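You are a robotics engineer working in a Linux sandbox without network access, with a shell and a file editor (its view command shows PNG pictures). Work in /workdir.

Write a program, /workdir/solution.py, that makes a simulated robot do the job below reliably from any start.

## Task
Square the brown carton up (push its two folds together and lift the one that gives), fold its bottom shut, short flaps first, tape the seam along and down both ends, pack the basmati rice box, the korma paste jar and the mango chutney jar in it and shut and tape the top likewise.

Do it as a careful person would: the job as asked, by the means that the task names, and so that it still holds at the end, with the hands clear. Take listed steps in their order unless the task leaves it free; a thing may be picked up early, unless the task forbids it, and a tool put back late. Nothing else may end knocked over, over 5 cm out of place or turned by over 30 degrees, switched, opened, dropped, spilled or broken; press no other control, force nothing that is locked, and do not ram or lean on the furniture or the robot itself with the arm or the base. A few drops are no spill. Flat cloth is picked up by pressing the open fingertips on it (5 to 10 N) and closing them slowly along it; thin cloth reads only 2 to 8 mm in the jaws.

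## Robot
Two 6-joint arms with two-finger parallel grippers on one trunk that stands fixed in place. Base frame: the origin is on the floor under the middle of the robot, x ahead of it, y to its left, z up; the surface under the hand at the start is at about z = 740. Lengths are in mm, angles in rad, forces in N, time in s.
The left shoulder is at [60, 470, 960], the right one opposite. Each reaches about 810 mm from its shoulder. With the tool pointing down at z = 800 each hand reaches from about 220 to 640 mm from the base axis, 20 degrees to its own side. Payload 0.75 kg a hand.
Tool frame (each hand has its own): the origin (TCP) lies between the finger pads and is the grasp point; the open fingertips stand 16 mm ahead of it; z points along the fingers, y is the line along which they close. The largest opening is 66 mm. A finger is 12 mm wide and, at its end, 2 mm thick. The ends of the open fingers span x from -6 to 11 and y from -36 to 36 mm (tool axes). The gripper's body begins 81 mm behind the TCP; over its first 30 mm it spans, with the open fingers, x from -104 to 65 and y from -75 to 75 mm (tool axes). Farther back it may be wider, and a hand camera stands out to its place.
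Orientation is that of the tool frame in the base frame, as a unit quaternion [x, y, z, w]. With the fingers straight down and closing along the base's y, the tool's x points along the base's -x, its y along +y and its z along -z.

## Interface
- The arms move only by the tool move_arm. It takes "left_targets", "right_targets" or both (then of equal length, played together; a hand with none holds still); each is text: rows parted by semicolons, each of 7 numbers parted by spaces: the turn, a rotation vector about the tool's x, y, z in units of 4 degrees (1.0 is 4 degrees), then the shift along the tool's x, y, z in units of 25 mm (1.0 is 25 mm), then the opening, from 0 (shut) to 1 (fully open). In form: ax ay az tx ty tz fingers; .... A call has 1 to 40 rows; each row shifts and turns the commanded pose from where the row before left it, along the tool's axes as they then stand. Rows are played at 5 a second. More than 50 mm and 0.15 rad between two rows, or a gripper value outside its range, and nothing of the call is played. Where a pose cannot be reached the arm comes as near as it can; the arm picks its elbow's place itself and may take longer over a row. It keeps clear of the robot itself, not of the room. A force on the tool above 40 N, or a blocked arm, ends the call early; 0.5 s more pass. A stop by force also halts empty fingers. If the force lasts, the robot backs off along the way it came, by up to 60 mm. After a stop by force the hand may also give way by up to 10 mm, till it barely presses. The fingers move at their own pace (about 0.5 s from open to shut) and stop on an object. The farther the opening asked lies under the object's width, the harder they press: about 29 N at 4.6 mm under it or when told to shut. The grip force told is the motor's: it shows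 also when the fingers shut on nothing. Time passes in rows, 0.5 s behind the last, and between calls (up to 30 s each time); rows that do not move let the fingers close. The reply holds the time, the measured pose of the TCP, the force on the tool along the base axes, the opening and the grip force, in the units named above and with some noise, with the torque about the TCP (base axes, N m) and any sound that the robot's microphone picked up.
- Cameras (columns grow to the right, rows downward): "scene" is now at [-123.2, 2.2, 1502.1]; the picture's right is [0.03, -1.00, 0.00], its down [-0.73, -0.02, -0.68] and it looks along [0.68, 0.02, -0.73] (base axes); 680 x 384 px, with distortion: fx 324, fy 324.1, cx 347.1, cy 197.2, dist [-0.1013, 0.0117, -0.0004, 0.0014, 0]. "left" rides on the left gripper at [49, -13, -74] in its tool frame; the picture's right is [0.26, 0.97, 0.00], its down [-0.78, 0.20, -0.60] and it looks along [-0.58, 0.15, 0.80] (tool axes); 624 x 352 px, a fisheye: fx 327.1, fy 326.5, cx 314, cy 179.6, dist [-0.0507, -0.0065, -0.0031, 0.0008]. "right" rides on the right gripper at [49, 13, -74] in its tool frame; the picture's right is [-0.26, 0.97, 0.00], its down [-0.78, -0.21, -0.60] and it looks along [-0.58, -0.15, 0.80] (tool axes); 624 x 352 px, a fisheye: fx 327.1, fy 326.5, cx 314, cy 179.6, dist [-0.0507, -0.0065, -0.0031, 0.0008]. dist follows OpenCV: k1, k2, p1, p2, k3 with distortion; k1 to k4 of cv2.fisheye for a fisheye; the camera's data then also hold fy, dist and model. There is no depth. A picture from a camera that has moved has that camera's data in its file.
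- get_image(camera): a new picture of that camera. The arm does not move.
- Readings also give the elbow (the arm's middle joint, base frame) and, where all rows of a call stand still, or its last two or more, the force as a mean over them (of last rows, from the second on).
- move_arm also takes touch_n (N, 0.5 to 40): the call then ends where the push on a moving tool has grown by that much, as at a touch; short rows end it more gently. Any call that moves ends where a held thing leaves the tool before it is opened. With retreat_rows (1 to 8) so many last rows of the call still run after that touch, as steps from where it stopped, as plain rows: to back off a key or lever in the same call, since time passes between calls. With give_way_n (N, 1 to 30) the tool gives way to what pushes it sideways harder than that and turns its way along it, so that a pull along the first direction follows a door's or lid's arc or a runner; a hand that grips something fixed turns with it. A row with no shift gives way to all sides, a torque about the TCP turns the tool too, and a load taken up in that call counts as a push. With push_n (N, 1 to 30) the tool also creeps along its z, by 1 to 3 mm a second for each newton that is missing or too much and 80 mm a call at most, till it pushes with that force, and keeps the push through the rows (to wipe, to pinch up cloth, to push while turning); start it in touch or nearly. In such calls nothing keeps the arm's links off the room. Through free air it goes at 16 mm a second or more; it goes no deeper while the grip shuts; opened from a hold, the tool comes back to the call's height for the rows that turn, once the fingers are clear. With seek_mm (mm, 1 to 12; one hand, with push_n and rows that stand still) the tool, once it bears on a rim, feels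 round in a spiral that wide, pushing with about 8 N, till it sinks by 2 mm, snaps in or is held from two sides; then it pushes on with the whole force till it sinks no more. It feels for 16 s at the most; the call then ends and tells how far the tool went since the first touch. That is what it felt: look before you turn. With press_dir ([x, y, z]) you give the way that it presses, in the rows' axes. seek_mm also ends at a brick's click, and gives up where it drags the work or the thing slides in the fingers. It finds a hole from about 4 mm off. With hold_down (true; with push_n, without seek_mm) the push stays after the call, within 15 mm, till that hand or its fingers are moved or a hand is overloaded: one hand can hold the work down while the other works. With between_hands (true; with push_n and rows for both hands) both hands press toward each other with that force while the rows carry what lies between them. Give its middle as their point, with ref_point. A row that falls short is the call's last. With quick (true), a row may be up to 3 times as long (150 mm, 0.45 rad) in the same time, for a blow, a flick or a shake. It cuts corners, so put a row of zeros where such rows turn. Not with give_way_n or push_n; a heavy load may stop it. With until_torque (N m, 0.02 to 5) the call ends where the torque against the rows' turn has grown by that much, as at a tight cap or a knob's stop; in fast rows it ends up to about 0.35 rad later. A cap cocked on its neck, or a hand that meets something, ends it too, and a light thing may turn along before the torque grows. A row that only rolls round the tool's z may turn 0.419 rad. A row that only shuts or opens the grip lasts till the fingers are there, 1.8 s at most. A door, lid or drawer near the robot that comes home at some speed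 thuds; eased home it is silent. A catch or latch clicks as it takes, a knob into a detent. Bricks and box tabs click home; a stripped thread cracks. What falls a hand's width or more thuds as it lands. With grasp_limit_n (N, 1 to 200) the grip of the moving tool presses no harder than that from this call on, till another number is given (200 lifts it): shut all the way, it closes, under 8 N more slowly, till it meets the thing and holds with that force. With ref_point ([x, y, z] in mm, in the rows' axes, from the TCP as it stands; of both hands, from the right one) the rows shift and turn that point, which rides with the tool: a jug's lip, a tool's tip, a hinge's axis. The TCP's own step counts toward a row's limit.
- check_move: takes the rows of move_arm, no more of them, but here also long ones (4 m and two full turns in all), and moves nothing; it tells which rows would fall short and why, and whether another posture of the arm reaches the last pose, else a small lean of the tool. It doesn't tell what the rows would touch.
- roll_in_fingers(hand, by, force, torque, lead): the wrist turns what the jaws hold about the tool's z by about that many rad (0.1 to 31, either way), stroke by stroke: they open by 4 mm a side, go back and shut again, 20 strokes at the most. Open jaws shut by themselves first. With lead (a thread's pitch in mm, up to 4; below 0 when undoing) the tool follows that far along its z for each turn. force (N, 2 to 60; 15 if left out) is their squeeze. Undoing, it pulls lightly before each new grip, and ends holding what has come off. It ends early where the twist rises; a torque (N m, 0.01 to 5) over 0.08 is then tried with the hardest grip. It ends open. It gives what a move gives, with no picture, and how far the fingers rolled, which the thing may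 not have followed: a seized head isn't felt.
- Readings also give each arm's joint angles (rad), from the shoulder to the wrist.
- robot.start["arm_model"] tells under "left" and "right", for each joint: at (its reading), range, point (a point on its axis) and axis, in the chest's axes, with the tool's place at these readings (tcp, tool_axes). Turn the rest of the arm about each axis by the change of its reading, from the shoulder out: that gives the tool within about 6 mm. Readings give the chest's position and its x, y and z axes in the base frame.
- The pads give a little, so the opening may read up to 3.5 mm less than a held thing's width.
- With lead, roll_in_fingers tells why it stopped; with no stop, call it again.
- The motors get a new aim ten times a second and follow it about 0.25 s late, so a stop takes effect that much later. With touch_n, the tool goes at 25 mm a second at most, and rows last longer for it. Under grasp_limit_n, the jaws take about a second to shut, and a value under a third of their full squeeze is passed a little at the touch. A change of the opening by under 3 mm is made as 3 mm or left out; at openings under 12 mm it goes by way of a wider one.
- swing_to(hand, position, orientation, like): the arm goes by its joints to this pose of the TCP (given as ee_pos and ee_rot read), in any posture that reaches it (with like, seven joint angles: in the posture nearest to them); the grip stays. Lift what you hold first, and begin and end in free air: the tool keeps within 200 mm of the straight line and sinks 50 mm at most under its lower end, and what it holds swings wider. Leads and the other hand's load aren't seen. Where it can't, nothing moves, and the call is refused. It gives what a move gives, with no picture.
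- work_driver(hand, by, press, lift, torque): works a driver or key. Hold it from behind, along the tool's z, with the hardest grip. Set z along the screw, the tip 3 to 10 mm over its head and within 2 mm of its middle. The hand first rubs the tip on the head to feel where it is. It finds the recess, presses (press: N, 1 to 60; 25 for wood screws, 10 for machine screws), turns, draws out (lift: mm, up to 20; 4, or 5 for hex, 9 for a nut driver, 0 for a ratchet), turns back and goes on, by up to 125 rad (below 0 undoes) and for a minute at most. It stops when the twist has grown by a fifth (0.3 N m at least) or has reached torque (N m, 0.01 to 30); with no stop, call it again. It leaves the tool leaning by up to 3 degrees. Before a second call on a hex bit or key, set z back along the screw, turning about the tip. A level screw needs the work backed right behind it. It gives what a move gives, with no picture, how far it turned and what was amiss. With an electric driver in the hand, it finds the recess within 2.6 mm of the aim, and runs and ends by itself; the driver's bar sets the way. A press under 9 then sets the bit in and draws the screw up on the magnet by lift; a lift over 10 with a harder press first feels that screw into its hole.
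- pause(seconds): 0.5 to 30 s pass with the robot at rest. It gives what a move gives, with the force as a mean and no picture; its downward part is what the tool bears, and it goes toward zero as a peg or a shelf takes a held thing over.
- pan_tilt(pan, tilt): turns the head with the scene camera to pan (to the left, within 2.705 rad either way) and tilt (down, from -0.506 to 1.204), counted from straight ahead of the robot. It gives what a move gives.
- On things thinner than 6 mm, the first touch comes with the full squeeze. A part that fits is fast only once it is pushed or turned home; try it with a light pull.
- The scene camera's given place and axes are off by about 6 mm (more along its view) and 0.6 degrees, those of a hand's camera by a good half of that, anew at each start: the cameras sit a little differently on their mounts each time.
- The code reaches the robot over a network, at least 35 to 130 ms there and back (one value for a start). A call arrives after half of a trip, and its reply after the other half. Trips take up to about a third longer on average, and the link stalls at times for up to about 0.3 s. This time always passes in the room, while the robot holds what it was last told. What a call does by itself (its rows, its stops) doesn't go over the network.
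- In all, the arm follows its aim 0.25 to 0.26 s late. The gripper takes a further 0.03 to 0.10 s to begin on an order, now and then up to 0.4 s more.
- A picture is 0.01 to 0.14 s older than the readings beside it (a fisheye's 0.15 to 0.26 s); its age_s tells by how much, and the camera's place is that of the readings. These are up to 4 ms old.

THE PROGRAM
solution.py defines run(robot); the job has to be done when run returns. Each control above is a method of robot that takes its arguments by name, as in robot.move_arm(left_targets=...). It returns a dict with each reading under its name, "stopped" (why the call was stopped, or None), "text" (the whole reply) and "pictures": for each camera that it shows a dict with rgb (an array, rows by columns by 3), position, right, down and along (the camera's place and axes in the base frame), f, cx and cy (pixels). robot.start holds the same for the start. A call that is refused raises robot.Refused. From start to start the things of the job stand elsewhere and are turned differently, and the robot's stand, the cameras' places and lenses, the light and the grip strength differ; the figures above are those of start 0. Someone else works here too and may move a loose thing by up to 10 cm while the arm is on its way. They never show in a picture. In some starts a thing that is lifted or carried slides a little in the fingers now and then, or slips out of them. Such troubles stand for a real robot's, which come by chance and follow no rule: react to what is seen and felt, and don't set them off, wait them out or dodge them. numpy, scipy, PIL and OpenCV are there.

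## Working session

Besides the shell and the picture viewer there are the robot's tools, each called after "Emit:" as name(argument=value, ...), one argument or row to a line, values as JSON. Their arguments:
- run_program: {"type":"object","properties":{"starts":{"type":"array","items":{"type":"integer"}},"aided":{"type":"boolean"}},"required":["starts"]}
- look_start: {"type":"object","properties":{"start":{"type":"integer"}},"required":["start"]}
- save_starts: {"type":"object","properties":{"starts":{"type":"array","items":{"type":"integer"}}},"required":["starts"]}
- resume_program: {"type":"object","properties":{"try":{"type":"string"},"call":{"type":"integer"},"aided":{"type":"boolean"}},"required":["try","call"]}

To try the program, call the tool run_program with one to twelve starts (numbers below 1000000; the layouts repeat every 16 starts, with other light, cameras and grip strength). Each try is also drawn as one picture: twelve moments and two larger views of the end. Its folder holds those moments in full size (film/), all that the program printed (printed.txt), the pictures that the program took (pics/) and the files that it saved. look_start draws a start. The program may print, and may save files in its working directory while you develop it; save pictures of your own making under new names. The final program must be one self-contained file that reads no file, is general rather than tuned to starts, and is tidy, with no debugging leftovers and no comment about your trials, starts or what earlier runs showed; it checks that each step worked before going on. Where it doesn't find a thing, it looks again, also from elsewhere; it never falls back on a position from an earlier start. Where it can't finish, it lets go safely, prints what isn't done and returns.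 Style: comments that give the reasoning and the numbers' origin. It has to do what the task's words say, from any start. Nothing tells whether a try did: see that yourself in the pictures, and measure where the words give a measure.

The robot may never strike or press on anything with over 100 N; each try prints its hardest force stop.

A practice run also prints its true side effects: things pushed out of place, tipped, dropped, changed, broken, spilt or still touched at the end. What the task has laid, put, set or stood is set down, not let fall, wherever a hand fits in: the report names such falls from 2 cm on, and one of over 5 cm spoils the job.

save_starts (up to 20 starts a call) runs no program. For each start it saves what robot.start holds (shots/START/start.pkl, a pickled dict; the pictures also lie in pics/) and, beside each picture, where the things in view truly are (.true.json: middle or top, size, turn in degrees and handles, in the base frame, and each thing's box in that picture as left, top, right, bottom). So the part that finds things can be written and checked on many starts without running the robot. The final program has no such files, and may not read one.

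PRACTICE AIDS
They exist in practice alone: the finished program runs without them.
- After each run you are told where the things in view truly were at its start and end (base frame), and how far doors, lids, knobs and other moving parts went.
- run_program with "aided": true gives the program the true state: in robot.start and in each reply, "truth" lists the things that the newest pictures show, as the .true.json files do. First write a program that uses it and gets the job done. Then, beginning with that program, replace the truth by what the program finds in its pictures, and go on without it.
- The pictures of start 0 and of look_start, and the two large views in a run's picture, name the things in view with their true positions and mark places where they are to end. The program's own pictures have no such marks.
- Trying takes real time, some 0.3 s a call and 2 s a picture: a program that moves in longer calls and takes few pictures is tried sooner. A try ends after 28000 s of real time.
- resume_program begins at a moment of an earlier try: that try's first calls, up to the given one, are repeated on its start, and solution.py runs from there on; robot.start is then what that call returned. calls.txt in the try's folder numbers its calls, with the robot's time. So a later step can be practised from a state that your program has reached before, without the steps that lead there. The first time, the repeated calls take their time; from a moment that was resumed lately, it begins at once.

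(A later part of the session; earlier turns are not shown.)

Emit:
run_program(
  starts=[43,44,47,50,53,54,55,48,49,51,52,56],
  aided=true,
)

```text
start 43: the program ran to its end; ended at 565 s after 264 calls; force stops 3, the hardest at 40 N; side effects: kit carton right is still touched; kit carton left bottom is still touched; kit carton right bottom is still touched; picture: runs/131_start43/film.png
truly, at the start (base frame, mm): brown carton middle [362.0, -162.0, 742.0], turned -69.0 degrees; basmati rice box middle [507.0, 96.0, 773.0], turned 36.0 degrees; brown carton inside top [320.0, -178.0, 818.0], turned -69.0 degrees; korma paste jar middle [386.0, 29.0, 773.0], turned -58.0 degrees; mango chutney jar middle [531.0, 242.0, 773.0], turned -148.0 degrees; lid middle [386.0, 29.0, 802.0], turned -58.0 degrees; lid middle [531.0, 242.0, 802.0], turned -148.0 degrees; gold star middle [445.0, 295.0, 777.0], turned -90.0 degrees; brown carton left bottom flap middle [270.0, -159.0, 748.0], turned to 0.0 degrees (shut 90.0, open 0.0); brown carton left wall middle [349.0, -129.0, 748.0], turned to 2.0 degrees (shut 90.0, open 0.0); brown carton front bottom flap middle [279.0, -194.0, 742.0], turned to 0.0 degrees (shut 90.0, open 0.0); wooden bead middle [380.0, 356.0, 752.0], turned 90.0 degrees; brown carton left top flap middle [429.0, -99.0, 748.0], turned to 0.0 degrees (shut 90.0, open 0.0); red candle middle [532.0, 323.0, 773.0], turned 90.0 degrees; wooden bead middle [442.0, 387.0, 752.0], turned 90.0 degrees; brown carton front top flap middle [445.0, -130.0, 742.0], turned to 0.0 degrees (shut 90.0, open 0.0)
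truly, at the end (base frame, mm): brown carton middle [326.0, -101.0, 865.0], turned -7.0 degrees; basmati rice box middle [295.0, 241.0, 773.0], turned -90.0 degrees; korma paste jar middle [372.0, 232.0, 773.0], turned -44.0 degrees; mango chutney jar middle [531.0, 242.0, 773.0], turned -148.0 degrees; brown carton right bottom flap middle [456.0, -41.0, 949.0], turned to 18.5 degrees (shut 90.0, open 0.0); brown carton left bottom flap middle [277.0, -29.0, 929.0], turned to 64.0 degrees (shut 90.0, open 0.0); brown carton right wall middle [467.0, -45.0, 866.0], turned to 74.1 degrees (shut 90.0, open 0.0); brown carton back bottom flap middle [386.0, 42.0, 955.0], turned to -2.8 degrees (shut 90.0, open 0.0); brown carton front bottom flap middle [324.0, -120.0, 949.0], turned to -28.8 degrees (shut 90.0, open 0.0); brown carton left wall middle [245.0, -15.0, 866.0], turned to 74.1 degrees (shut 90.0, open 0.0); brown carton back wall middle [386.0, 41.0, 867.0], turned to 105.9 degrees (shut 90.0, open 0.0); brown carton right top flap middle [468.0, -44.0, 781.0], turned to -1.3 degrees (shut 90.0, open 0.0); brown carton left top flap middle [245.0, -13.0, 781.0], turned to -1.5 degrees (shut 90.0, open 0.0); brown carton front top flap middle [327.0, -91.0, 777.0], turned to 13.1 degrees (shut 90.0, open 0.0); brown carton back top flap middle [386.0, 43.0, 778.0], turned to -1.1 degrees (shut 90.0, open 0.0); lid middle [372.0, 232.0, 802.0], turned -44.0 degrees
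truly, parts that move: brown carton left bottom flap turns from 90 (shut) to 0 (open) degrees: 0 at the start, 0 to 70.3 on the way, 64 at the end; brown carton left wall turns from 90 (shut) to 0 (open) degrees: 2 at the start, 2 to 135 on the way, 74.1 at the end; brown carton front bottom flap turns from 90 (shut) to 0 (open) degrees: 0 at the start, -34.5 to 0.4 on the way, -28.8 at the end; brown carton left top flap turns from 90 (shut) to 0 (open) degrees: 0 at the start, -1.8 to 0 on the way, -1.5 at the end; brown carton front top flap turns from 90 (shut) to 0 (open) degrees: 0 at the start, -2.2 to 13.7 on the way, 13.1 at the end; brown carton back bottom flap turns from 90 (shut) to 0 (open) degrees: 0 at the start, -7.2 to 0.7 on the way, -2.8 at the end; brown carton back wall turns from 90 (shut) to 0 (open) degrees: 178 at the start, 45 to 178 on the way, 105.9 at the end; brown carton back top flap turns from 90 (shut) to 0 (open) degrees: 0 at the start, -9.8 to 3 on the way, -1.1 at the end

start 44: the program ran to its end; ended at 297 s after 172 calls; force stops 4, the hardest at 44 N; side effects: kit chutney is still touched; kit chutney/cap is still touched; picture: runs/131_start44/film.png
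truly, at the start (base frame, mm): brown carton middle [445.0, -205.0, 742.0], turned -90.0 degrees; basmati rice box middle [308.0, 101.0, 773.0], turned 82.0 degrees; brown carton inside top [400.0, -205.0, 818.0], turned -90.0 degrees; korma paste jar middle [505.0, 160.0, 773.0], turned 33.0 degrees; mango chutney jar middle [455.0, 0.0, 773.0], turned -84.0 degrees; brown carton left bottom flap middle [360.0, -170.0, 748.0], turned to 0.0 degrees (shut 90.0, open 0.0); brown carton front bottom flap middle [356.0, -205.0, 742.0], turned to 0.0 degrees (shut 90.0, open 0.0); brown carton left wall middle [445.0, -170.0, 748.0], turned to 2.0 degrees (shut 90.0, open 0.0); brown carton back bottom flap middle [356.0, -355.0, 751.0], turned to 0.0 degrees (shut 90.0, open 0.0); lid middle [455.0, 0.0, 802.0], turned -84.0 degrees; brown carton back wall middle [445.0, -355.0, 751.0], turned to 178.0 degrees (shut 90.0, open 0.0); brown carton left top flap middle [530.0, -170.0, 748.0], turned to 0.0 degrees (shut 90.0, open 0.0); brown carton front top flap middle [534.0, -205.0, 742.0], turned to 0.0 degrees (shut 90.0, open 0.0); lid middle [505.0, 160.0, 802.0], turned 33.0 degrees; brown carton back top flap middle [534.0, -355.0, 751.0], turned to 0.0 degrees (shut 90.0, open 0.0); gold star middle [445.0, 245.0, 777.0], turned -90.0 degrees
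truly, at the end (base frame, mm): brown carton middle [445.0, -205.0, 742.0], turned -90.0 degrees; basmati rice box middle [326.0, 244.0, 773.0], turned 135.0 degrees; brown carton inside top [400.0, -205.0, 818.0], turned -90.0 degrees; korma paste jar middle [505.0, 160.0, 773.0], turned 33.0 degrees; mango chutney jar middle [304.0, 210.0, 838.0], turned -85.0 degrees; lid middle [304.0, 208.0, 868.0], turned -85.0 degrees; wooden bead middle [380.0, 306.0, 752.0], turned 90.0 degrees; gold star middle [445.0, 245.0, 777.0], turned -90.0 degrees; wooden bead middle [380.0, 368.0, 752.0], turned 90.0 degrees; lid middle [505.0, 160.0, 802.0], turned 33.0 degrees; wooden bead middle [380.0, 430.0, 752.0], turned 90.0 degrees; wooden bead middle [442.0, 399.0, 752.0], turned 90.0 degrees; white candle middle [532.0, 318.0, 773.0], turned 90.0 degrees; white candle middle [577.0, 273.0, 773.0], turned 90.0 degrees; candle holder middle [555.0, 340.0, 748.0], turned -90.0 degrees; white candle middle [577.0, 318.0, 773.0], turned 90.0 degrees
truly, parts that move: brown carton left bottom flap turns from 90 (shut) to 0 (open) degrees: 0 at the start, 0 to 0 on the way, 0 at the end; brown carton front bottom flap turns from 90 (shut) to 0 (open) degrees: 0 at the start, 0 to 0 on the way, 0 at the end; brown carton left wall turns from 90 (shut) to 0 (open) degrees: 2 at the start, 2 to 2 on the way, 2 at the end; brown carton back bottom flap turns from 90 (shut) to 0 (open) degrees: 0 at the start, 0 to 0 on the way, 0 at the end; brown carton back wall turns from 90 (shut) to 0 (open) degrees: 178 at the start, 178 to 178 on the way, 178 at the end; brown carton left top flap turns from 90 (shut) to 0 (open) degrees: 0 at the start, 0 to 0 on the way, 0 at the end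; brown carton front top flap turns from 90 (shut) to 0 (open) degrees: 0 at the start, 0 to 0 on the way, 0 at the end; brown carton back top flap turns from 90 (shut) to 0 (open) degrees: 0 at the start, 0 to 0 on the way, 0 at the end

start 47: the program ran to its end; ended at 695 s after 354 calls; force stops 0; side effects: kit rice was dropped, not set down; basmati rice box was let fall 12 cm into its place; picture: runs/131_start47/film.png
truly, at the start (base frame, mm): basmati rice box middle [556.0, 176.0, 773.0], turned -138.0 degrees; brown carton inside top [392.0, -146.0, 818.0], turned -89.0 degrees; korma paste jar middle [387.0, 24.0, 773.0], turned 79.0 degrees; mango chutney jar middle [299.0, 35.0, 773.0], turned 11.0 degrees; brown carton back wall middle [439.0, -295.0, 751.0], turned to 178.0 degrees (shut 90.0, open 0.0); brown carton back bottom flap middle [350.0, -296.0, 751.0], turned to 0.0 degrees (shut 90.0, open 0.0); brown carton back top flap middle [528.0, -294.0, 751.0], turned to 0.0 degrees (shut 90.0, open 0.0); lid middle [299.0, 35.0, 802.0], turned 11.0 degrees; brown carton front bottom flap middle [348.0, -146.0, 742.0], turned to 0.0 degrees (shut 90.0, open 0.0); brown carton left wall middle [436.0, -110.0, 748.0], turned to 2.0 degrees (shut 90.0, open 0.0); brown carton left bottom flap middle [352.0, -111.0, 748.0], turned to 0.0 degrees (shut 90.0, open 0.0); brown carton front top flap middle [526.0, -144.0, 742.0], turned to 0.0 degrees (shut 90.0, open 0.0); lid middle [387.0, 24.0, 802.0], turned 79.0 degrees; brown carton left top flap middle [521.0, -109.0, 748.0], turned to 0.0 degrees (shut 90.0, open 0.0); carton leaflet middle [696.0, -217.0, 873.0], turned -86.0 degrees; gold star middle [445.0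, 245.0, 777.0], turned -90.0 degrees
truly, at the end (base frame, mm): brown carton middle [388.0, 17.0, 792.0], turned -32.0 degrees; basmati rice box middle [516.0, 226.0, 772.0], turned 179.0 degrees; brown carton inside top [347.0, -48.0, 748.0], turned -32.0 degrees; korma paste jar middle [282.0, 199.0, 773.0], turned 84.0 degrees; mango chutney jar middle [366.0, 224.0, 773.0], turned 43.0 degrees; brown carton front top flap middle [400.0, 36.0, 873.0], turned to -37.6 degrees (shut 90.0, open 0.0); brown carton left top flap middle [234.0, 22.0, 870.0], turned to -35.6 degrees (shut 90.0, open 0.0); brown carton back top flap middle [296.0, -135.0, 873.0], turned to -38.2 degrees (shut 90.0, open 0.0); brown carton right top flap middle [462.0, -120.0, 870.0], turned to -35.4 degrees (shut 90.0, open 0.0); brown carton left wall middle [253.0, 11.0, 792.0], turned to 88.6 degrees (shut 90.0, open 0.0); lid middle [282.0, 199.0, 802.0], turned 84.0 degrees; lid middle [366.0, 224.0, 802.0], turned 43.0 degrees; brown carton back wall middle [308.0, -115.0, 792.0], turned to 91.4 degrees (shut 90.0, open 0.0); brown carton front bottom flap middle [367.0, -15.0, 742.0], turned to 90.2 degrees (shut 90.0, open 0.0); brown carton left bottom flap middle [286.0, -9.0, 746.0], turned to 90.0 degrees (shut 90.0, open 0.0); brown carton right wall middle [443.0, -109.0, 792.0], turned to 88.6 degrees (shut 90.0, open 0.0)
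truly, parts that move: brown carton back wall turns from 90 (shut) to 0 (open) degrees: 178 at the start, 45 to 178 on the way, 91.4 at the end; brown carton back bottom flap turns from 90 (shut) to 0 (open) degrees: 0 at the start, -2.8 to 90.5 on the way, 90.3 at the end; brown carton back top flap turns from 90 (shut) to 0 (open) degrees: 0 at the start, -76.3 to 10.1 on the way, -38.2 at the end; brown carton front bottom flap turns from 90 (shut) to 0 (open) degrees: 0 at the start, -2.8 to 90.5 on the way, 90.2 at the end; brown carton left wall turns from 90 (shut) to 0 (open) degrees: 2 at the start, 2 to 135 on the way, 88.6 at the end; brown carton left bottom flap turns from 90 (shut) to 0 (open) degrees: 0 at the start, 0 to 149.6 on the way, 90 at the end; brown carton front top flap turns from 90 (shut) to 0 (open) degrees: 0 at the start, -75.7 to 16.5 on the way, -37.6 at the end; brown carton left top flap turns from 90 (shut) to 0 (open) degrees: 0 at the start, -71.3 to 1.5 on the way, -35.6 at the end

start 50: the program did not end by itself; ended at 330 s after 177 calls; force stops 1, the hardest at 41 N; side effects: none; picture: runs/131_start50/film.png
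truly, at the start (base frame, mm): brown carton middle [401.0, -248.0, 742.0], turned -102.0 degrees; basmati rice box middle [400.0, 42.0, 773.0], turned 103.0 degrees; brown carton inside top [357.0, -239.0, 818.0], turned -102.0 degrees; korma paste jar middle [312.0, 194.0, 773.0], turned 125.0 degrees; mango chutney jar middle [545.0, 93.0, 773.0], turned -130.0 degrees; lid middle [312.0, 194.0, 802.0], turned 125.0 degrees; brown carton left bottom flap middle [325.0, -196.0, 748.0], turned to 0.0 degrees (shut 90.0, open 0.0); brown carton left wall middle [408.0, -214.0, 748.0], turned to 2.0 degrees (shut 90.0, open 0.0); brown carton front bottom flap middle [314.0, -229.0, 742.0], turned to 0.0 degrees (shut 90.0, open 0.0); brown carton left top flap middle [491.0, -232.0, 748.0], turned to 0.0 degrees (shut 90.0, open 0.0); brown carton front top flap middle [487.0, -267.0, 742.0], turned to 0.0 degrees (shut 90.0, open 0.0); brown carton back bottom flap middle [282.0, -376.0, 751.0], turned to 0.0 degrees (shut 90.0, open 0.0); brown carton back wall middle [369.0, -395.0, 751.0], turned to 178.0 degrees (shut 90.0, open 0.0); lid middle [545.0, 93.0, 802.0], turned -130.0 degrees; gold star middle [395.0, 245.0, 777.0], turned -90.0 degrees; carton leaflet middle [660.0, -252.0, 873.0], turned -96.0 degrees
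truly, at the end (base frame, mm): brown carton middle [286.0, -49.0, 866.0], turned -60.0 degrees; basmati rice box middle [518.0, 179.0, 773.0], turned 179.0 degrees; brown carton inside top [353.0, -11.0, 911.0], turned -60.0 degrees; korma paste jar middle [312.0, 194.0, 773.0], turned 125.0 degrees; mango chutney jar middle [263.0, 138.0, 773.0], turned -152.0 degrees; wooden bead middle [330.0, 430.0, 752.0], turned 90.0 degrees; wooden bead middle [330.0, 368.0, 752.0], turned 90.0 degrees; wooden bead middle [392.0, 399.0, 752.0], turned 90.0 degrees; red candle middle [482.0, 408.0, 773.0], turned 90.0 degrees; wooden bead middle [392.0, 337.0, 752.0], turned 90.0 degrees; wooden bead middle [330.0, 306.0, 752.0], turned 90.0 degrees; white candle middle [482.0, 363.0, 773.0], turned 90.0 degrees; red tree stand middle [435.0, 610.0, 855.0], turned -90.0 degrees; red candle middle [527.0, 408.0, 773.0], turned 90.0 degrees; red tape gun middle [457.0, -618.0, 769.0], turned 9.0 degrees; white candle middle [482.0, 318.0, 773.0], turned 90.0 degrees
truly, parts that move: brown carton left bottom flap turns from 90 (shut) to 0 (open) degrees: 0 at the start, -0.8 to 70.7 on the way, 34.8 at the end; brown carton left wall turns from 90 (shut) to 0 (open) degrees: 2 at the start, 2 to 135 on the way, 82.6 at the end; brown carton front bottom flap turns from 90 (shut) to 0 (open) degrees: 0 at the start, -14.1 to 0.1 on the way, -9.2 at the end; brown carton left top flap turns from 90 (shut) to 0 (open) degrees: 0 at the start, -1.5 to 0 on the way, -1.3 at the end; brown carton front top flap turns from 90 (shut) to 0 (open) degrees: 0 at the start, 0 to 6.6 on the way, 0.4 at the end; brown carton back bottom flap turns from 90 (shut) to 0 (open) degrees: 0 at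 the start, -3.5 to 0 on the way, -1.4 at the end; brown carton back wall turns from 90 (shut) to 0 (open) degrees: 178 at the start, 45 to 178 on the way, 97.4 at the end; brown carton back top flap turns from 90 (shut) to 0 (open) degrees: 0 at the start, -2.8 to 5.5 on the way, -1.9 at the end

start 53: the program ran to its end; ended at 717 s after 329 calls; force stops 4, the hardest at 40 N; side effects: kit carton right is still touched; kit carton left bottom is still touched; kit carton right bottom is still touched; picture: runs/131_start53/film.png
truly, at the start (base frame, mm): basmati rice box middle [664.0, 201.0, 773.0], turned -175.0 degrees; brown carton inside top [435.0, -70.0, 818.0], turned -108.0 degrees; korma paste jar middle [382.0, 108.0, 773.0], turned -79.0 degrees; mango chutney jar middle [548.0, 132.0, 773.0], turned 138.0 degrees; lid middle [382.0, 108.0, 802.0], turned -79.0 degrees; brown carton front bottom flap middle [393.0, -57.0, 742.0], turned to 0.0 degrees (shut 90.0, open 0.0); brown carton left bottom flap middle [407.0, -24.0, 748.0], turned to 0.0 degrees (shut 90.0, open 0.0); brown carton back bottom flap middle [347.0, -200.0, 751.0], turned to 0.0 degrees (shut 90.0, open 0.0); brown carton left wall middle [488.0, -50.0, 748.0], turned to 2.0 degrees (shut 90.0, open 0.0); brown carton back wall middle [432.0, -226.0, 751.0], turned to 178.0 degrees (shut 90.0, open 0.0); lid middle [548.0, 132.0, 802.0], turned 138.0 degrees; brown carton left top flap middle [569.0, -76.0, 748.0], turned to 0.0 degrees (shut 90.0, open 0.0); brown carton front top flap middle [562.0, -110.0, 742.0], turned to 0.0 degrees (shut 90.0, open 0.0); brown carton back top flap middle [517.0, -253.0, 751.0], turned to 0.0 degrees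 (shut 90.0, open 0.0); gold star middle [495.0, 345.0, 777.0], turned -90.0 degrees; wooden bead middle [430.0, 406.0, 752.0], turned 90.0 degrees
truly, at the end (base frame, mm): brown carton middle [321.0, -107.0, 865.0], turned -9.0 degrees; basmati rice box middle [336.0, 306.0, 773.0], turned 89.0 degrees; korma paste jar middle [383.0, 215.0, 773.0], turned -67.0 degrees; mango chutney jar middle [514.0, 212.0, 773.0], turned 138.0 degrees; brown carton right bottom flap middle [448.0, -48.0, 948.0], turned to 22.0 degrees (shut 90.0, open 0.0); brown carton left bottom flap middle [272.0, -33.0, 928.0], turned to 65.4 degrees (shut 90.0, open 0.0); brown carton right wall middle [461.0, -53.0, 866.0], turned to 75.4 degrees (shut 90.0, open 0.0); brown carton back bottom flap middle [381.0, 36.0, 955.0], turned to -3.4 degrees (shut 90.0, open 0.0); brown carton front bottom flap middle [318.0, -126.0, 949.0], turned to -28.4 degrees (shut 90.0, open 0.0); brown carton left wall middle [240.0, -19.0, 866.0], turned to 75.4 degrees (shut 90.0, open 0.0); brown carton back wall middle [380.0, 35.0, 866.0], turned to 104.6 degrees (shut 90.0, open 0.0); brown carton right top flap middle [461.0, -53.0, 781.0], turned to 0.2 degrees (shut 90.0, open 0.0); brown carton left top flap middle [239.0, -18.0, 781.0], turned to -1.5 degrees (shut 90.0, open 0.0); brown carton front top flap middle [322.0, -99.0, 777.0], turned to 11.1 degrees (shut 90.0, open 0.0); brown carton back top flap middle [381.0, 36.0, 778.0], turned to -1.4 degrees (shut 90.0, open 0.0); lid middle [383.0, 215.0, 802.0], turned -67.0 degrees
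truly, parts that move: brown carton front bottom flap turns from 90 (shut) to 0 (open) degrees: 0 at the start, -34.2 to 0.1 on the way, -28.4 at the end; brown carton left bottom flap turns from 90 (shut) to 0 (open) degrees: 0 at the start, 0 to 69.4 on the way, 65.4 at the end; brown carton back bottom flap turns from 90 (shut) to 0 (open) degrees: 0 at the start, -7.4 to 0 on the way, -3.4 at the end; brown carton left wall turns from 90 (shut) to 0 (open) degrees: 2 at the start, 2 to 135 on the way, 75.4 at the end; brown carton back wall turns from 90 (shut) to 0 (open) degrees: 178 at the start, 45 to 178 on the way, 104.6 at the end; brown carton left top flap turns from 90 (shut) to 0 (open) degrees: 0 at the start, -1.5 to 0 on the way, -1.5 at the end; brown carton front top flap turns from 90 (shut) to 0 (open) degrees: 0 at the start, -5.4 to 13.7 on the way, 11.1 at the end; brown carton back top flap turns from 90 (shut) to 0 (open) degrees: 0 at the start, -10.5 to 6.9 on the way, -1.4 at the end

start 54: the program ran to its end; ended at 993 s after 455 calls; force stops 0; side effects: none; picture: runs/131_start54/film.png
truly, at the start (base frame, mm): basmati rice box middle [490.0, -28.0, 773.0], turned -100.0 degrees; brown carton inside top [400.0, -205.0, 818.0], turned -90.0 degrees; korma paste jar middle [604.0, 99.0, 773.0], turned 142.0 degrees; mango chutney jar middle [493.0, 167.0, 773.0], turned 62.0 degrees; brown carton left bottom flap middle [360.0, -170.0, 748.0], turned to 0.0 degrees (shut 90.0, open 0.0); brown carton front bottom flap middle [356.0, -205.0, 742.0], turned to 0.0 degrees (shut 90.0, open 0.0); red tree stand middle [485.0, 610.0, 855.0], turned -90.0 degrees; brown carton left wall middle [445.0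, -170.0, 748.0], turned to 2.0 degrees (shut 90.0, open 0.0); brown carton back bottom flap middle [356.0, -355.0, 751.0], turned to 0.0 degrees (shut 90.0, open 0.0); brown carton left top flap middle [530.0, -170.0, 748.0], turned to 0.0 degrees (shut 90.0, open 0.0); brown carton back wall middle [445.0, -355.0, 751.0], turned to 178.0 degrees (shut 90.0, open 0.0); brown carton front top flap middle [534.0, -205.0, 742.0], turned to 0.0 degrees (shut 90.0, open 0.0); wooden bead middle [380.0, 430.0, 752.0], turned 90.0 degrees; brown carton back top flap middle [534.0, -355.0, 751.0], turned to 0.0 degrees (shut 90.0, open 0.0); wooden bead middle [442.0, 399.0, 752.0], turned 90.0 degrees; red candle middle [532.0, 408.0, 773.0], turned 90.0 degrees
truly, at the end (base frame, mm): brown carton middle [382.0, 15.0, 792.0], turned -29.0 degrees; wooden bead middle [380.0, 430.0, 752.0], turned 90.0 degrees; wooden bead middle [380.0, 368.0, 752.0], turned 90.0 degrees; wooden bead middle [442.0, 399.0, 752.0], turned 90.0 degrees; wooden bead middle [380.0, 306.0, 752.0], turned 90.0 degrees; wooden bead middle [442.0, 337.0, 752.0], turned 90.0 degrees; red tape gun middle [457.0, -618.0, 769.0], turned 11.0 degrees; red candle middle [532.0, 408.0, 773.0], turned 90.0 degrees; red tree stand middle [485.0, 610.0, 855.0], turned -90.0 degrees; white candle middle [532.0, 363.0, 773.0], turned 90.0 degrees; gold star middle [445.0, 245.0, 777.0], turned -90.0 degrees; white candle middle [532.0, 318.0, 773.0], turned 90.0 degrees; red candle middle [577.0, 408.0, 773.0], turned 90.0 degrees; red candle middle [577.0, 363.0, 773.0], turned 90.0 degrees; red candle middle [532.0, 273.0, 773.0], turned 90.0 degrees; candle holder middle [555.0, 340.0, 748.0], turned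 -90.0 degrees
truly, parts that move: brown carton left bottom flap turns from 90 (shut) to 0 (open) degrees: 0 at the start, -0.1 to 149.6 on the way, 89.7 at the end; brown carton front bottom flap turns from 90 (shut) to 0 (open) degrees: 0 at the start, -5.8 to 90.5 on the way, 90 at the end; brown carton left wall turns from 90 (shut) to 0 (open) degrees: 2 at the start, 2 to 135 on the way, 88.2 at the end; brown carton back bottom flap turns from 90 (shut) to 0 (open) degrees: 0 at the start, -3.8 to 90.5 on the way, 90 at the end; brown carton left top flap turns from 90 (shut) to 0 (open) degrees: 0 at the start, -73.1 to 110.7 on the way, 90 at the end; brown carton back wall turns from 90 (shut) to 0 (open) degrees: 178 at the start, 45 to 178 on the way, 91.8 at the end; brown carton front top flap turns from 90 (shut) to 0 (open) degrees: 0 at the start, -77.4 to 90.3 on the way, 90.3 at the end; brown carton back top flap turns from 90 (shut) to 0 (open) degrees: 0 at the start, -75.5 to 90.4 on the way, 90.2 at the end

start 55: the program ran to its end; ended at 1058 s after 492 calls; force stops 0; side effects: none; picture: runs/131_start55/film.png
truly, at the start (base frame, mm): brown carton middle [395.0, -205.0, 742.0], turned -90.0 degrees; basmati rice box middle [560.0, 41.0, 773.0], turned 42.0 degrees; brown carton inside top [350.0, -205.0, 818.0], turned -90.0 degrees; korma paste jar middle [353.0, 42.0, 773.0], turned 1.0 degrees; mango chutney jar middle [447.0, 156.0, 773.0], turned -149.0 degrees; lid middle [353.0, 42.0, 802.0], turned 1.0 degrees; lid middle [447.0, 156.0, 802.0], turned -149.0 degrees; gold star middle [395.0, 245.0, 777.0], turned -90.0 degrees; brown carton left bottom flap middle [310.0, -170.0, 748.0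], turned to 0.0 degrees (shut 90.0, open 0.0); brown carton left wall middle [395.0, -170.0, 748.0], turned to 2.0 degrees (shut 90.0, open 0.0); brown carton front bottom flap middle [306.0, -205.0, 742.0], turned to 0.0 degrees (shut 90.0, open 0.0); brown carton back bottom flap middle [306.0, -355.0, 751.0], turned to 0.0 degrees (shut 90.0, open 0.0); brown carton back wall middle [395.0, -355.0, 751.0], turned to 178.0 degrees (shut 90.0, open 0.0); brown carton left top flap middle [480.0, -170.0, 748.0], turned to 0.0 degrees (shut 90.0, open 0.0); brown carton front top flap middle [484.0, -205.0, 742.0], turned to 0.0 degrees (shut 90.0, open 0.0); red candle middle [482.0, 273.0, 773.0], turned 90.0 degrees
truly, at the end (base frame, mm): brown carton middle [388.0, 17.0, 792.0], turned -32.0 degrees; wooden bead middle [330.0, 430.0, 752.0], turned 90.0 degrees; wooden bead middle [330.0, 368.0, 752.0], turned 90.0 degrees; wooden bead middle [392.0, 399.0, 752.0], turned 90.0 degrees; wooden bead middle [392.0, 337.0, 752.0], turned 90.0 degrees; red candle middle [482.0, 408.0, 773.0], turned 90.0 degrees; wooden bead middle [330.0, 306.0, 752.0], turned 90.0 degrees; red tape gun middle [408.0, -618.0, 769.0], turned 11.0 degrees; red tree stand middle [435.0, 610.0, 855.0], turned -90.0 degrees; white candle middle [482.0, 363.0, 773.0], turned 90.0 degrees; red candle middle [527.0, 408.0, 773.0], turned 90.0 degrees; white candle middle [482.0, 318.0, 773.0], turned 90.0 degrees; gold star middle [395.0, 245.0, 777.0], turned -90.0 degrees; red candle middle [527.0, 363.0, 773.0], turned 90.0 degrees; red candle middle [482.0, 273.0, 773.0], turned 90.0 degrees; candle holder middle [505.0, 340.0, 748.0], turned -90.0 degrees
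truly, parts that move: brown carton left bottom flap turns from 90 (shut) to 0 (open) degrees: 0 at the start, 0 to 150.3 on the way, 89.7 at the end; brown carton left wall turns from 90 (shut) to 0 (open) degrees: 2 at the start, 2 to 135 on the way, 87.5 at the end; brown carton front bottom flap turns from 90 (shut) to 0 (open) degrees: 0 at the start, -1.6 to 90.4 on the way, 90 at the end; brown carton back bottom flap turns from 90 (shut) to 0 (open) degrees: 0 at the start, -2.7 to 90.3 on the way, 90 at the end; brown carton back wall turns from 90 (shut) to 0 (open) degrees: 178 at the start, 45 to 178 on the way, 92.5 at the end; brown carton left top flap turns from 90 (shut) to 0 (open) degrees: 0 at the start, -72.5 to 109.4 on the way, 90 at the end; brown carton front top flap turns from 90 (shut) to 0 (open) degrees: 0 at the start, -77.2 to 90.3 on the way, 90.3 at the end; brown carton back top flap turns from 90 (shut) to 0 (open) degrees: 0 at the start, -78.7 to 90.4 on the way, 90.2 at the end

start 48: the program ran to its end; ended at 1081 s after 499 calls; force stops 0; side effects: none; picture: runs/131_start48/film.png
truly, at the start (base frame, mm): brown carton middle [404.0, -145.0, 742.0], turned -99.0 degrees; basmati rice box middle [599.0, 146.0, 773.0], turned 169.0 degrees; brown carton inside top [360.0, -138.0, 818.0], turned -99.0 degrees; korma paste jar middle [384.0, 104.0, 773.0], turned -155.0 degrees; mango chutney jar middle [480.0, 38.0, 773.0], turned 110.0 degrees; lid middle [384.0, 104.0, 802.0], turned -155.0 degrees; lid middle [480.0, 38.0, 802.0], turned 110.0 degrees; brown carton left bottom flap middle [326.0, -97.0, 748.0], turned to 0.0 degrees (shut 90.0, open 0.0); brown carton front bottom flap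 middle [317.0, -131.0, 742.0], turned to 0.0 degrees (shut 90.0, open 0.0); brown carton left wall middle [410.0, -111.0, 748.0], turned to 2.0 degrees (shut 90.0, open 0.0); gold star middle [445.0, 295.0, 777.0], turned -90.0 degrees; brown carton back bottom flap middle [293.0, -279.0, 751.0], turned to 0.0 degrees (shut 90.0, open 0.0); brown carton back wall middle [380.0, -293.0, 751.0], turned to 178.0 degrees (shut 90.0, open 0.0); brown carton left top flap middle [494.0, -125.0, 748.0], turned to 0.0 degrees (shut 90.0, open 0.0); wooden bead middle [380.0, 356.0, 752.0], turned 90.0 degrees; brown carton front top flap middle [492.0, -160.0, 742.0], turned to 0.0 degrees (shut 90.0, open 0.0)
truly, at the end (base frame, mm): brown carton middle [386.0, 16.0, 792.0], turned -32.0 degrees; wooden bead middle [380.0, 480.0, 752.0], turned 90.0 degrees; wooden bead middle [380.0, 418.0, 752.0], turned 90.0 degrees; wooden bead middle [380.0, 356.0, 752.0], turned 90.0 degrees; wooden bead middle [442.0, 449.0, 752.0], turned 90.0 degrees; red tape gun middle [444.0, -521.0, 769.0], turned 1.0 degrees; wooden bead middle [442.0, 387.0, 752.0], turned 90.0 degrees; gold star middle [445.0, 295.0, 777.0], turned -90.0 degrees; red candle middle [532.0, 458.0, 773.0], turned 90.0 degrees; white candle middle [532.0, 413.0, 773.0], turned 90.0 degrees; white candle middle [532.0, 368.0, 773.0], turned 90.0 degrees; red tree stand middle [485.0, 660.0, 855.0], turned -90.0 degrees; red candle middle [532.0, 323.0, 773.0], turned 90.0 degrees; red candle middle [577.0, 458.0, 773.0], turned 90.0 degrees; red candle middle [577.0, 413.0, 773.0], turned 90.0 degrees; candle holder middle [555.0, 390.0, 748.0], turned -90.0 degrees
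truly, parts that move: brown carton left bottom flap turns from 90 (shut) to 0 (open) degrees: 0 at the start, 0 to 149.4 on the way, 89.7 at the end; brown carton front bottom flap turns from 90 (shut) to 0 (open) degrees: 0 at the start, -3.5 to 90.3 on the way, 90 at the end; brown carton left wall turns from 90 (shut) to 0 (open) degrees: 2 at the start, 2 to 135 on the way, 87.5 at the end; brown carton back bottom flap turns from 90 (shut) to 0 (open) degrees: 0 at the start, -2.6 to 90.3 on the way, 90 at the end; brown carton back wall turns from 90 (shut) to 0 (open) degrees: 178 at the start, 45 to 178 on the way, 92.5 at the end; brown carton left top flap turns from 90 (shut) to 0 (open) degrees: 0 at the start, -73.3 to 110.2 on the way, 90 at the end; brown carton front top flap turns from 90 (shut) to 0 (open) degrees: 0 at the start, -74.5 to 90.3 on the way, 90.3 at the end; brown carton back top flap turns from 90 (shut) to 0 (open) degrees: 0 at the start, -75.2 to 90.4 on the way, 90.2 at the end

start 49: the program ran to its end; ended at 1077 s after 510 calls; force stops 0; side effects: none; picture: runs/131_start49/film.png
truly, at the start (base frame, mm): brown carton middle [393.0, -140.0, 742.0], turned -100.0 degrees; basmati rice box middle [548.0, 122.0, 773.0], turned -7.0 degrees; brown carton inside top [349.0, -133.0, 818.0], turned -100.0 degrees; korma paste jar middle [419.0, 52.0, 773.0], turned 98.0 degrees; mango chutney jar middle [389.0, 157.0, 773.0], turned 29.0 degrees; brown carton back wall middle [368.0, -288.0, 751.0], turned to 178.0 degrees (shut 90.0, open 0.0); brown carton back bottom flap middle [280.0, -273.0, 751.0], turned to 0.0 degrees (shut 90.0, open 0.0); brown carton left wall middle [399.0, -106.0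, 748.0], turned to 2.0 degrees (shut 90.0, open 0.0); brown carton front bottom flap middle [305.0, -126.0, 742.0], turned to 0.0 degrees (shut 90.0, open 0.0); brown carton left bottom flap middle [315.0, -92.0, 748.0], turned to 0.0 degrees (shut 90.0, open 0.0); brown carton back top flap middle [455.0, -303.0, 751.0], turned to 0.0 degrees (shut 90.0, open 0.0); lid middle [389.0, 157.0, 802.0], turned 29.0 degrees; brown carton front top flap middle [480.0, -155.0, 742.0], turned to 0.0 degrees (shut 90.0, open 0.0); brown carton left top flap middle [482.0, -120.0, 748.0], turned to 0.0 degrees (shut 90.0, open 0.0); lid middle [419.0, 52.0, 802.0], turned 98.0 degrees; carton leaflet middle [647.0, -166.0, 873.0], turned -87.0 degrees
truly, at the end (base frame, mm): brown carton middle [378.0, 15.0, 792.0], turned -31.0 degrees; wooden bead middle [330.0, 468.0, 752.0], turned 90.0 degrees; wooden bead middle [330.0, 530.0, 752.0], turned 90.0 degrees; wooden bead middle [330.0, 406.0, 752.0], turned 90.0 degrees; wooden bead middle [392.0, 499.0, 752.0], turned 90.0 degrees; wooden bead middle [392.0, 437.0, 752.0], turned 90.0 degrees; red tape gun middle [430.0, -509.0, 769.0], turned 10.0 degrees; gold star middle [395.0, 345.0, 777.0], turned -90.0 degrees; white candle middle [482.0, 463.0, 773.0], turned 90.0 degrees; red candle middle [482.0, 508.0, 773.0], turned 90.0 degrees; white candle middle [482.0, 418.0, 773.0], turned 90.0 degrees; red candle middle [482.0, 373.0, 773.0], turned 90.0 degrees; red candle middle [527.0, 463.0, 773.0], turned 90.0 degrees; red candle middle [527.0, 508.0, 773.0], turned 90.0 degrees; white candle middle [527.0, 418.0, 773.0], turned 90.0 degrees; candle holder middle [505.0, 440.0, 748.0], turned -90.0 degrees
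truly, parts that move: brown carton back wall turns from 90 (shut) to 0 (open) degrees: 178 at the start, 45 to 178 on the way, 92.6 at the end; brown carton back bottom flap turns from 90 (shut) to 0 (open) degrees: 0 at the start, -3.1 to 90.6 on the way, 90 at the end; brown carton left wall turns from 90 (shut) to 0 (open) degrees: 2 at the start, 2 to 135 on the way, 87.4 at the end; brown carton front bottom flap turns from 90 (shut) to 0 (open) degrees: 0 at the start, -1.2 to 90.6 on the way, 90 at the end; brown carton left bottom flap turns from 90 (shut) to 0 (open) degrees: 0 at the start, 0 to 149.6 on the way, 89.7 at the end; brown carton back top flap turns from 90 (shut) to 0 (open) degrees: 0 at the start, -75.3 to 90.4 on the way, 90.2 at the end; brown carton front top flap turns from 90 (shut) to 0 (open) degrees: 0 at the start, -81.1 to 90.3 on the way, 90.3 at the end; brown carton left top flap turns from 90 (shut) to 0 (open) degrees: 0 at the start, -71.1 to 110.3 on the way, 90 at the end

start 51: the program ran to its end; ended at 1497 s after 657 calls; force stops 0; side effects: none; picture: runs/131_start51/film.png
truly, at the start (base frame, mm): basmati rice box middle [561.0, 149.0, 773.0], turned 129.0 degrees; brown carton inside top [400.0, -55.0, 818.0], turned -90.0 degrees; korma paste jar middle [395.0, 218.0, 773.0], turned 142.0 degrees; mango chutney jar middle [500.0, 273.0, 773.0], turned -144.0 degrees; lid middle [395.0, 218.0, 802.0], turned 142.0 degrees; brown carton left bottom flap middle [360.0, -20.0, 748.0], turned to 0.0 degrees (shut 90.0, open 0.0); brown carton front bottom flap middle [356.0, -55.0, 742.0], turned to 0.0 degrees (shut 90.0, open 0.0); lid middle [500.0, 273.0, 802.0], turned -144.0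 degrees; brown carton back bottom flap middle [356.0, -205.0, 751.0], turned to 0.0 degrees (shut 90.0, open 0.0); brown carton left wall middle [445.0, -20.0, 748.0], turned to 2.0 degrees (shut 90.0, open 0.0); brown carton back wall middle [445.0, -205.0, 751.0], turned to 178.0 degrees (shut 90.0, open 0.0); gold star middle [445.0, 395.0, 777.0], turned -90.0 degrees; brown carton left top flap middle [530.0, -20.0, 748.0], turned to 0.0 degrees (shut 90.0, open 0.0); brown carton front top flap middle [534.0, -55.0, 742.0], turned to 0.0 degrees (shut 90.0, open 0.0); brown carton back top flap middle [534.0, -205.0, 751.0], turned to 0.0 degrees (shut 90.0, open 0.0); wooden bead middle [380.0, 456.0, 752.0], turned 90.0 degrees
truly, at the end (base frame, mm): brown carton middle [392.0, 12.0, 792.0], turned -33.0 degrees; wooden bead middle [380.0, 456.0, 752.0], turned 90.0 degrees; wooden bead middle [380.0, 518.0, 752.0], turned 90.0 degrees; gold star middle [445.0, 395.0, 777.0], turned -90.0 degrees; wooden bead middle [380.0, 580.0, 752.0], turned 90.0 degrees; wooden bead middle [442.0, 487.0, 752.0], turned 90.0 degrees; red tape gun middle [458.0, -467.0, 769.0], turned 10.0 degrees; wooden bead middle [442.0, 549.0, 752.0], turned 90.0 degrees; white candle middle [532.0, 468.0, 773.0], turned 90.0 degrees; red candle middle [532.0, 423.0, 773.0], turned 90.0 degrees; white candle middle [532.0, 513.0, 773.0], turned 90.0 degrees; red candle middle [532.0, 558.0, 773.0], turned 90.0 degrees; white candle middle [577.0, 468.0, 773.0], turned 90.0 degrees; white candle middle [577.0, 423.0, 773.0], turned 90.0 degrees; red candle middle [577.0, 513.0, 773.0], turned 90.0 degrees; candle holder middle [555.0, 490.0, 748.0], turned -90.0 degrees
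truly, parts that move: brown carton left bottom flap turns from 90 (shut) to 0 (open) degrees: 0 at the start, 0 to 149.4 on the way, 89.8 at the end; brown carton front bottom flap turns from 90 (shut) to 0 (open) degrees: 0 at the start, -2.1 to 90.3 on the way, 90 at the end; brown carton back bottom flap turns from 90 (shut) to 0 (open) degrees: 0 at the start, -3 to 90.3 on the way, 90 at the end; brown carton left wall turns from 90 (shut) to 0 (open) degrees: 2 at the start, 2 to 135 on the way, 87.4 at the end; brown carton back wall turns from 90 (shut) to 0 (open) degrees: 178 at the start, 45 to 178 on the way, 92.6 at the end; brown carton left top flap turns from 90 (shut) to 0 (open) degrees: 0 at the start, -76.7 to 112.2 on the way, 90 at the end; brown carton front top flap turns from 90 (shut) to 0 (open) degrees: 0 at the start, -71.9 to 90.3 on the way, 90.3 at the end; brown carton back top flap turns from 90 (shut) to 0 (open) degrees: 0 at the start, -79.7 to 90.4 on the way, 90.2 at the end

start 52: the program ran to its end; ended at 1004 s after 456 calls; force stops 0; side effects: none; picture: runs/131_start52/film.png
truly, at the start (base frame, mm): brown carton middle [416.0, -123.0, 742.0], turned -95.0 degrees; basmati rice box middle [576.0, 154.0, 773.0], turned -12.0 degrees; brown carton inside top [372.0, -120.0, 818.0], turned -95.0 degrees; korma paste jar middle [304.0, 58.0, 773.0], turned 22.0 degrees; mango chutney jar middle [403.0, 205.0, 773.0], turned -109.0 degrees; brown carton left bottom flap middle [335.0, -81.0, 748.0], turned to 0.0 degrees (shut 90.0, open 0.0); brown carton front bottom flap middle [328.0, -116.0, 742.0], turned to 0.0 degrees (shut 90.0, open 0.0); lid middle [403.0, 205.0, 802.0], turned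 -109.0 degrees; brown carton left wall middle [419.0, -89.0, 748.0], turned to 2.0 degrees (shut 90.0, open 0.0); lid middle [304.0, 58.0, 802.0], turned 22.0 degrees; brown carton back bottom flap middle [314.0, -265.0, 751.0], turned to 0.0 degrees (shut 90.0, open 0.0); brown carton back wall middle [403.0, -273.0, 751.0], turned to 178.0 degrees (shut 90.0, open 0.0); brown carton left top flap middle [504.0, -96.0, 748.0], turned to 0.0 degrees (shut 90.0, open 0.0); brown carton front top flap middle [504.0, -131.0, 742.0], turned to 0.0 degrees (shut 90.0, open 0.0); brown carton back top flap middle [491.0, -281.0, 751.0], turned to 0.0 degrees (shut 90.0, open 0.0); gold star middle [395.0, 345.0, 777.0], turned -90.0 degrees
truly, at the end (base frame, mm): brown carton middle [393.0, 11.0, 792.0], turned -32.0 degrees; wooden bead middle [330.0, 468.0, 752.0], turned 90.0 degrees; wooden bead middle [330.0, 406.0, 752.0], turned 90.0 degrees; wooden bead middle [330.0, 530.0, 752.0], turned 90.0 degrees; red tape gun middle [408.0, -516.0, 769.0], turned 12.0 degrees; wooden bead middle [392.0, 437.0, 752.0], turned 90.0 degrees; wooden bead middle [392.0, 499.0, 752.0], turned 90.0 degrees; gold star middle [395.0, 345.0, 777.0], turned -90.0 degrees; white candle middle [482.0, 463.0, 773.0], turned 90.0 degrees; red candle middle [482.0, 508.0, 773.0], turned 90.0 degrees; white candle middle [482.0, 418.0, 773.0], turned 90.0 degrees; red candle middle [482.0, 373.0, 773.0], turned 90.0 degrees; red candle middle [527.0, 463.0, 773.0], turned 90.0 degrees; red candle middle [527.0, 508.0, 773.0], turned 90.0 degrees; white candle middle [527.0, 418.0, 773.0], turned 90.0 degrees; candle holder middle [505.0, 440.0, 748.0], turned -90.0 degrees
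truly, parts that move: brown carton left bottom flap turns from 90 (shut) to 0 (open) degrees: 0 at the start, -0.8 to 149 on the way, 89.7 at the end; brown carton front bottom flap turns from 90 (shut) to 0 (open) degrees: 0 at the start, -2 to 90.3 on the way, 90 at the end; brown carton left wall turns from 90 (shut) to 0 (open) degrees: 2 at the start, 2 to 135 on the way, 87.4 at the end; brown carton back bottom flap turns from 90 (shut) to 0 (open) degrees: 0 at the start, -3 to 90.3 on the way, 90 at the end; brown carton back wall turns from 90 (shut) to 0 (open) degrees: 178 at the start, 45 to 178 on the way, 92.6 at the end; brown carton left top flap turns from 90 (shut) to 0 (open) degrees: 0 at the start, -76.2 to 112.2 on the way, 90 at the end; brown carton front top flap turns from 90 (shut) to 0 (open) degrees: 0 at the start, -77.1 to 90.3 on the way, 90.3 at the end; brown carton back top flap turns from 90 (shut) to 0 (open) degrees: 0 at the start, -74.2 to 90.4 on the way, 90.2 at the end

start 56: the program ran to its end; ended at 1123 s after 530 calls; force stops 0; side effects: none; picture: runs/131_start56/film.png
truly, at the start (base frame, mm): basmati rice box middle [599.0, 126.0, 773.0], turned 9.0 degrees; brown carton inside top [396.0, -111.0, 818.0], turned -117.0 degrees; korma paste jar middle [477.0, 81.0, 773.0], turned 10.0 degrees; mango chutney jar middle [314.0, 87.0, 773.0], turned -32.0 degrees; lid middle [314.0, 87.0, 802.0], turned -32.0 degrees; lid middle [477.0, 81.0, 802.0], turned 10.0 degrees; brown carton back bottom flap middle [288.0, -224.0, 751.0], turned to 0.0 degrees (shut 90.0, open 0.0); brown carton front bottom flap middle [357.0, -90.0, 742.0], turned to 0.0 degrees (shut 90.0, open 0.0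); brown carton left bottom flap middle [376.0, -61.0, 748.0], turned to 0.0 degrees (shut 90.0, open 0.0); brown carton back wall middle [367.0, -264.0, 751.0], turned to 178.0 degrees (shut 90.0, open 0.0); brown carton left wall middle [452.0, -100.0, 748.0], turned to 2.0 degrees (shut 90.0, open 0.0); gold star middle [445.0, 295.0, 777.0], turned -90.0 degrees; brown carton back top flap middle [446.0, -305.0, 751.0], turned to 0.0 degrees (shut 90.0, open 0.0); brown carton front top flap middle [515.0, -172.0, 742.0], turned to 0.0 degrees (shut 90.0, open 0.0); brown carton left top flap middle [527.0, -139.0, 748.0], turned to 0.0 degrees (shut 90.0, open 0.0); wooden bead middle [380.0, 356.0, 752.0], turned 90.0 degrees
truly, at the end (base frame, mm): brown carton middle [397.0, 12.0, 792.0], turned -32.0 degrees; wooden bead middle [380.0, 480.0, 752.0], turned 90.0 degrees; wooden bead middle [380.0, 418.0, 752.0], turned 90.0 degrees; wooden bead middle [380.0, 356.0, 752.0], turned 90.0 degrees; wooden bead middle [442.0, 449.0, 752.0], turned 90.0 degrees; red tape gun middle [442.0, -497.0, 769.0], turned 16.0 degrees; wooden bead middle [442.0, 387.0, 752.0], turned 90.0 degrees; gold star middle [445.0, 295.0, 777.0], turned -90.0 degrees; red candle middle [532.0, 458.0, 773.0], turned 90.0 degrees; white candle middle [532.0, 413.0, 773.0], turned 90.0 degrees; white candle middle [532.0, 368.0, 773.0], turned 90.0 degrees; red candle middle [532.0, 323.0, 773.0], turned 90.0 degrees; red candle middle [577.0, 458.0, 773.0], turned 90.0 degrees; red tree stand middle [485.0, 660.0, 855.0], turned -90.0 degrees; red candle middle [577.0, 413.0, 773.0], turned 90.0 degrees; candle holder middle [555.0, 390.0, 748.0], turned -90.0 degrees
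truly, parts that move: brown carton back bottom flap turns from 90 (shut) to 0 (open) degrees: 0 at the start, -2.7 to 90.4 on the way, 90 at the end; brown carton front bottom flap turns from 90 (shut) to 0 (open) degrees: 0 at the start, -0.9 to 90.4 on the way, 90 at the end; brown carton left bottom flap turns from 90 (shut) to 0 (open) degrees: 0 at the start, 0 to 150.2 on the way, 89.8 at the end; brown carton back wall turns from 90 (shut) to 0 (open) degrees: 178 at the start, 45 to 178 on the way, 92.6 at the end; brown carton left wall turns from 90 (shut) to 0 (open) degrees: 2 at the start, 2 to 135 on the way, 87.4 at the end; brown carton back top flap turns from 90 (shut) to 0 (open) degrees: 0 at the start, -79.2 to 90.4 on the way, 90.2 at the end; brown carton front top flap turns from 90 (shut) to 0 (open) degrees: 0 at the start, -73.1 to 90.3 on the way, 90.3 at the end; brown carton left top flap turns from 90 (shut) to 0 (open) degrees: 0 at the start, -72.1 to 108.6 on the way, 90 at the end
```

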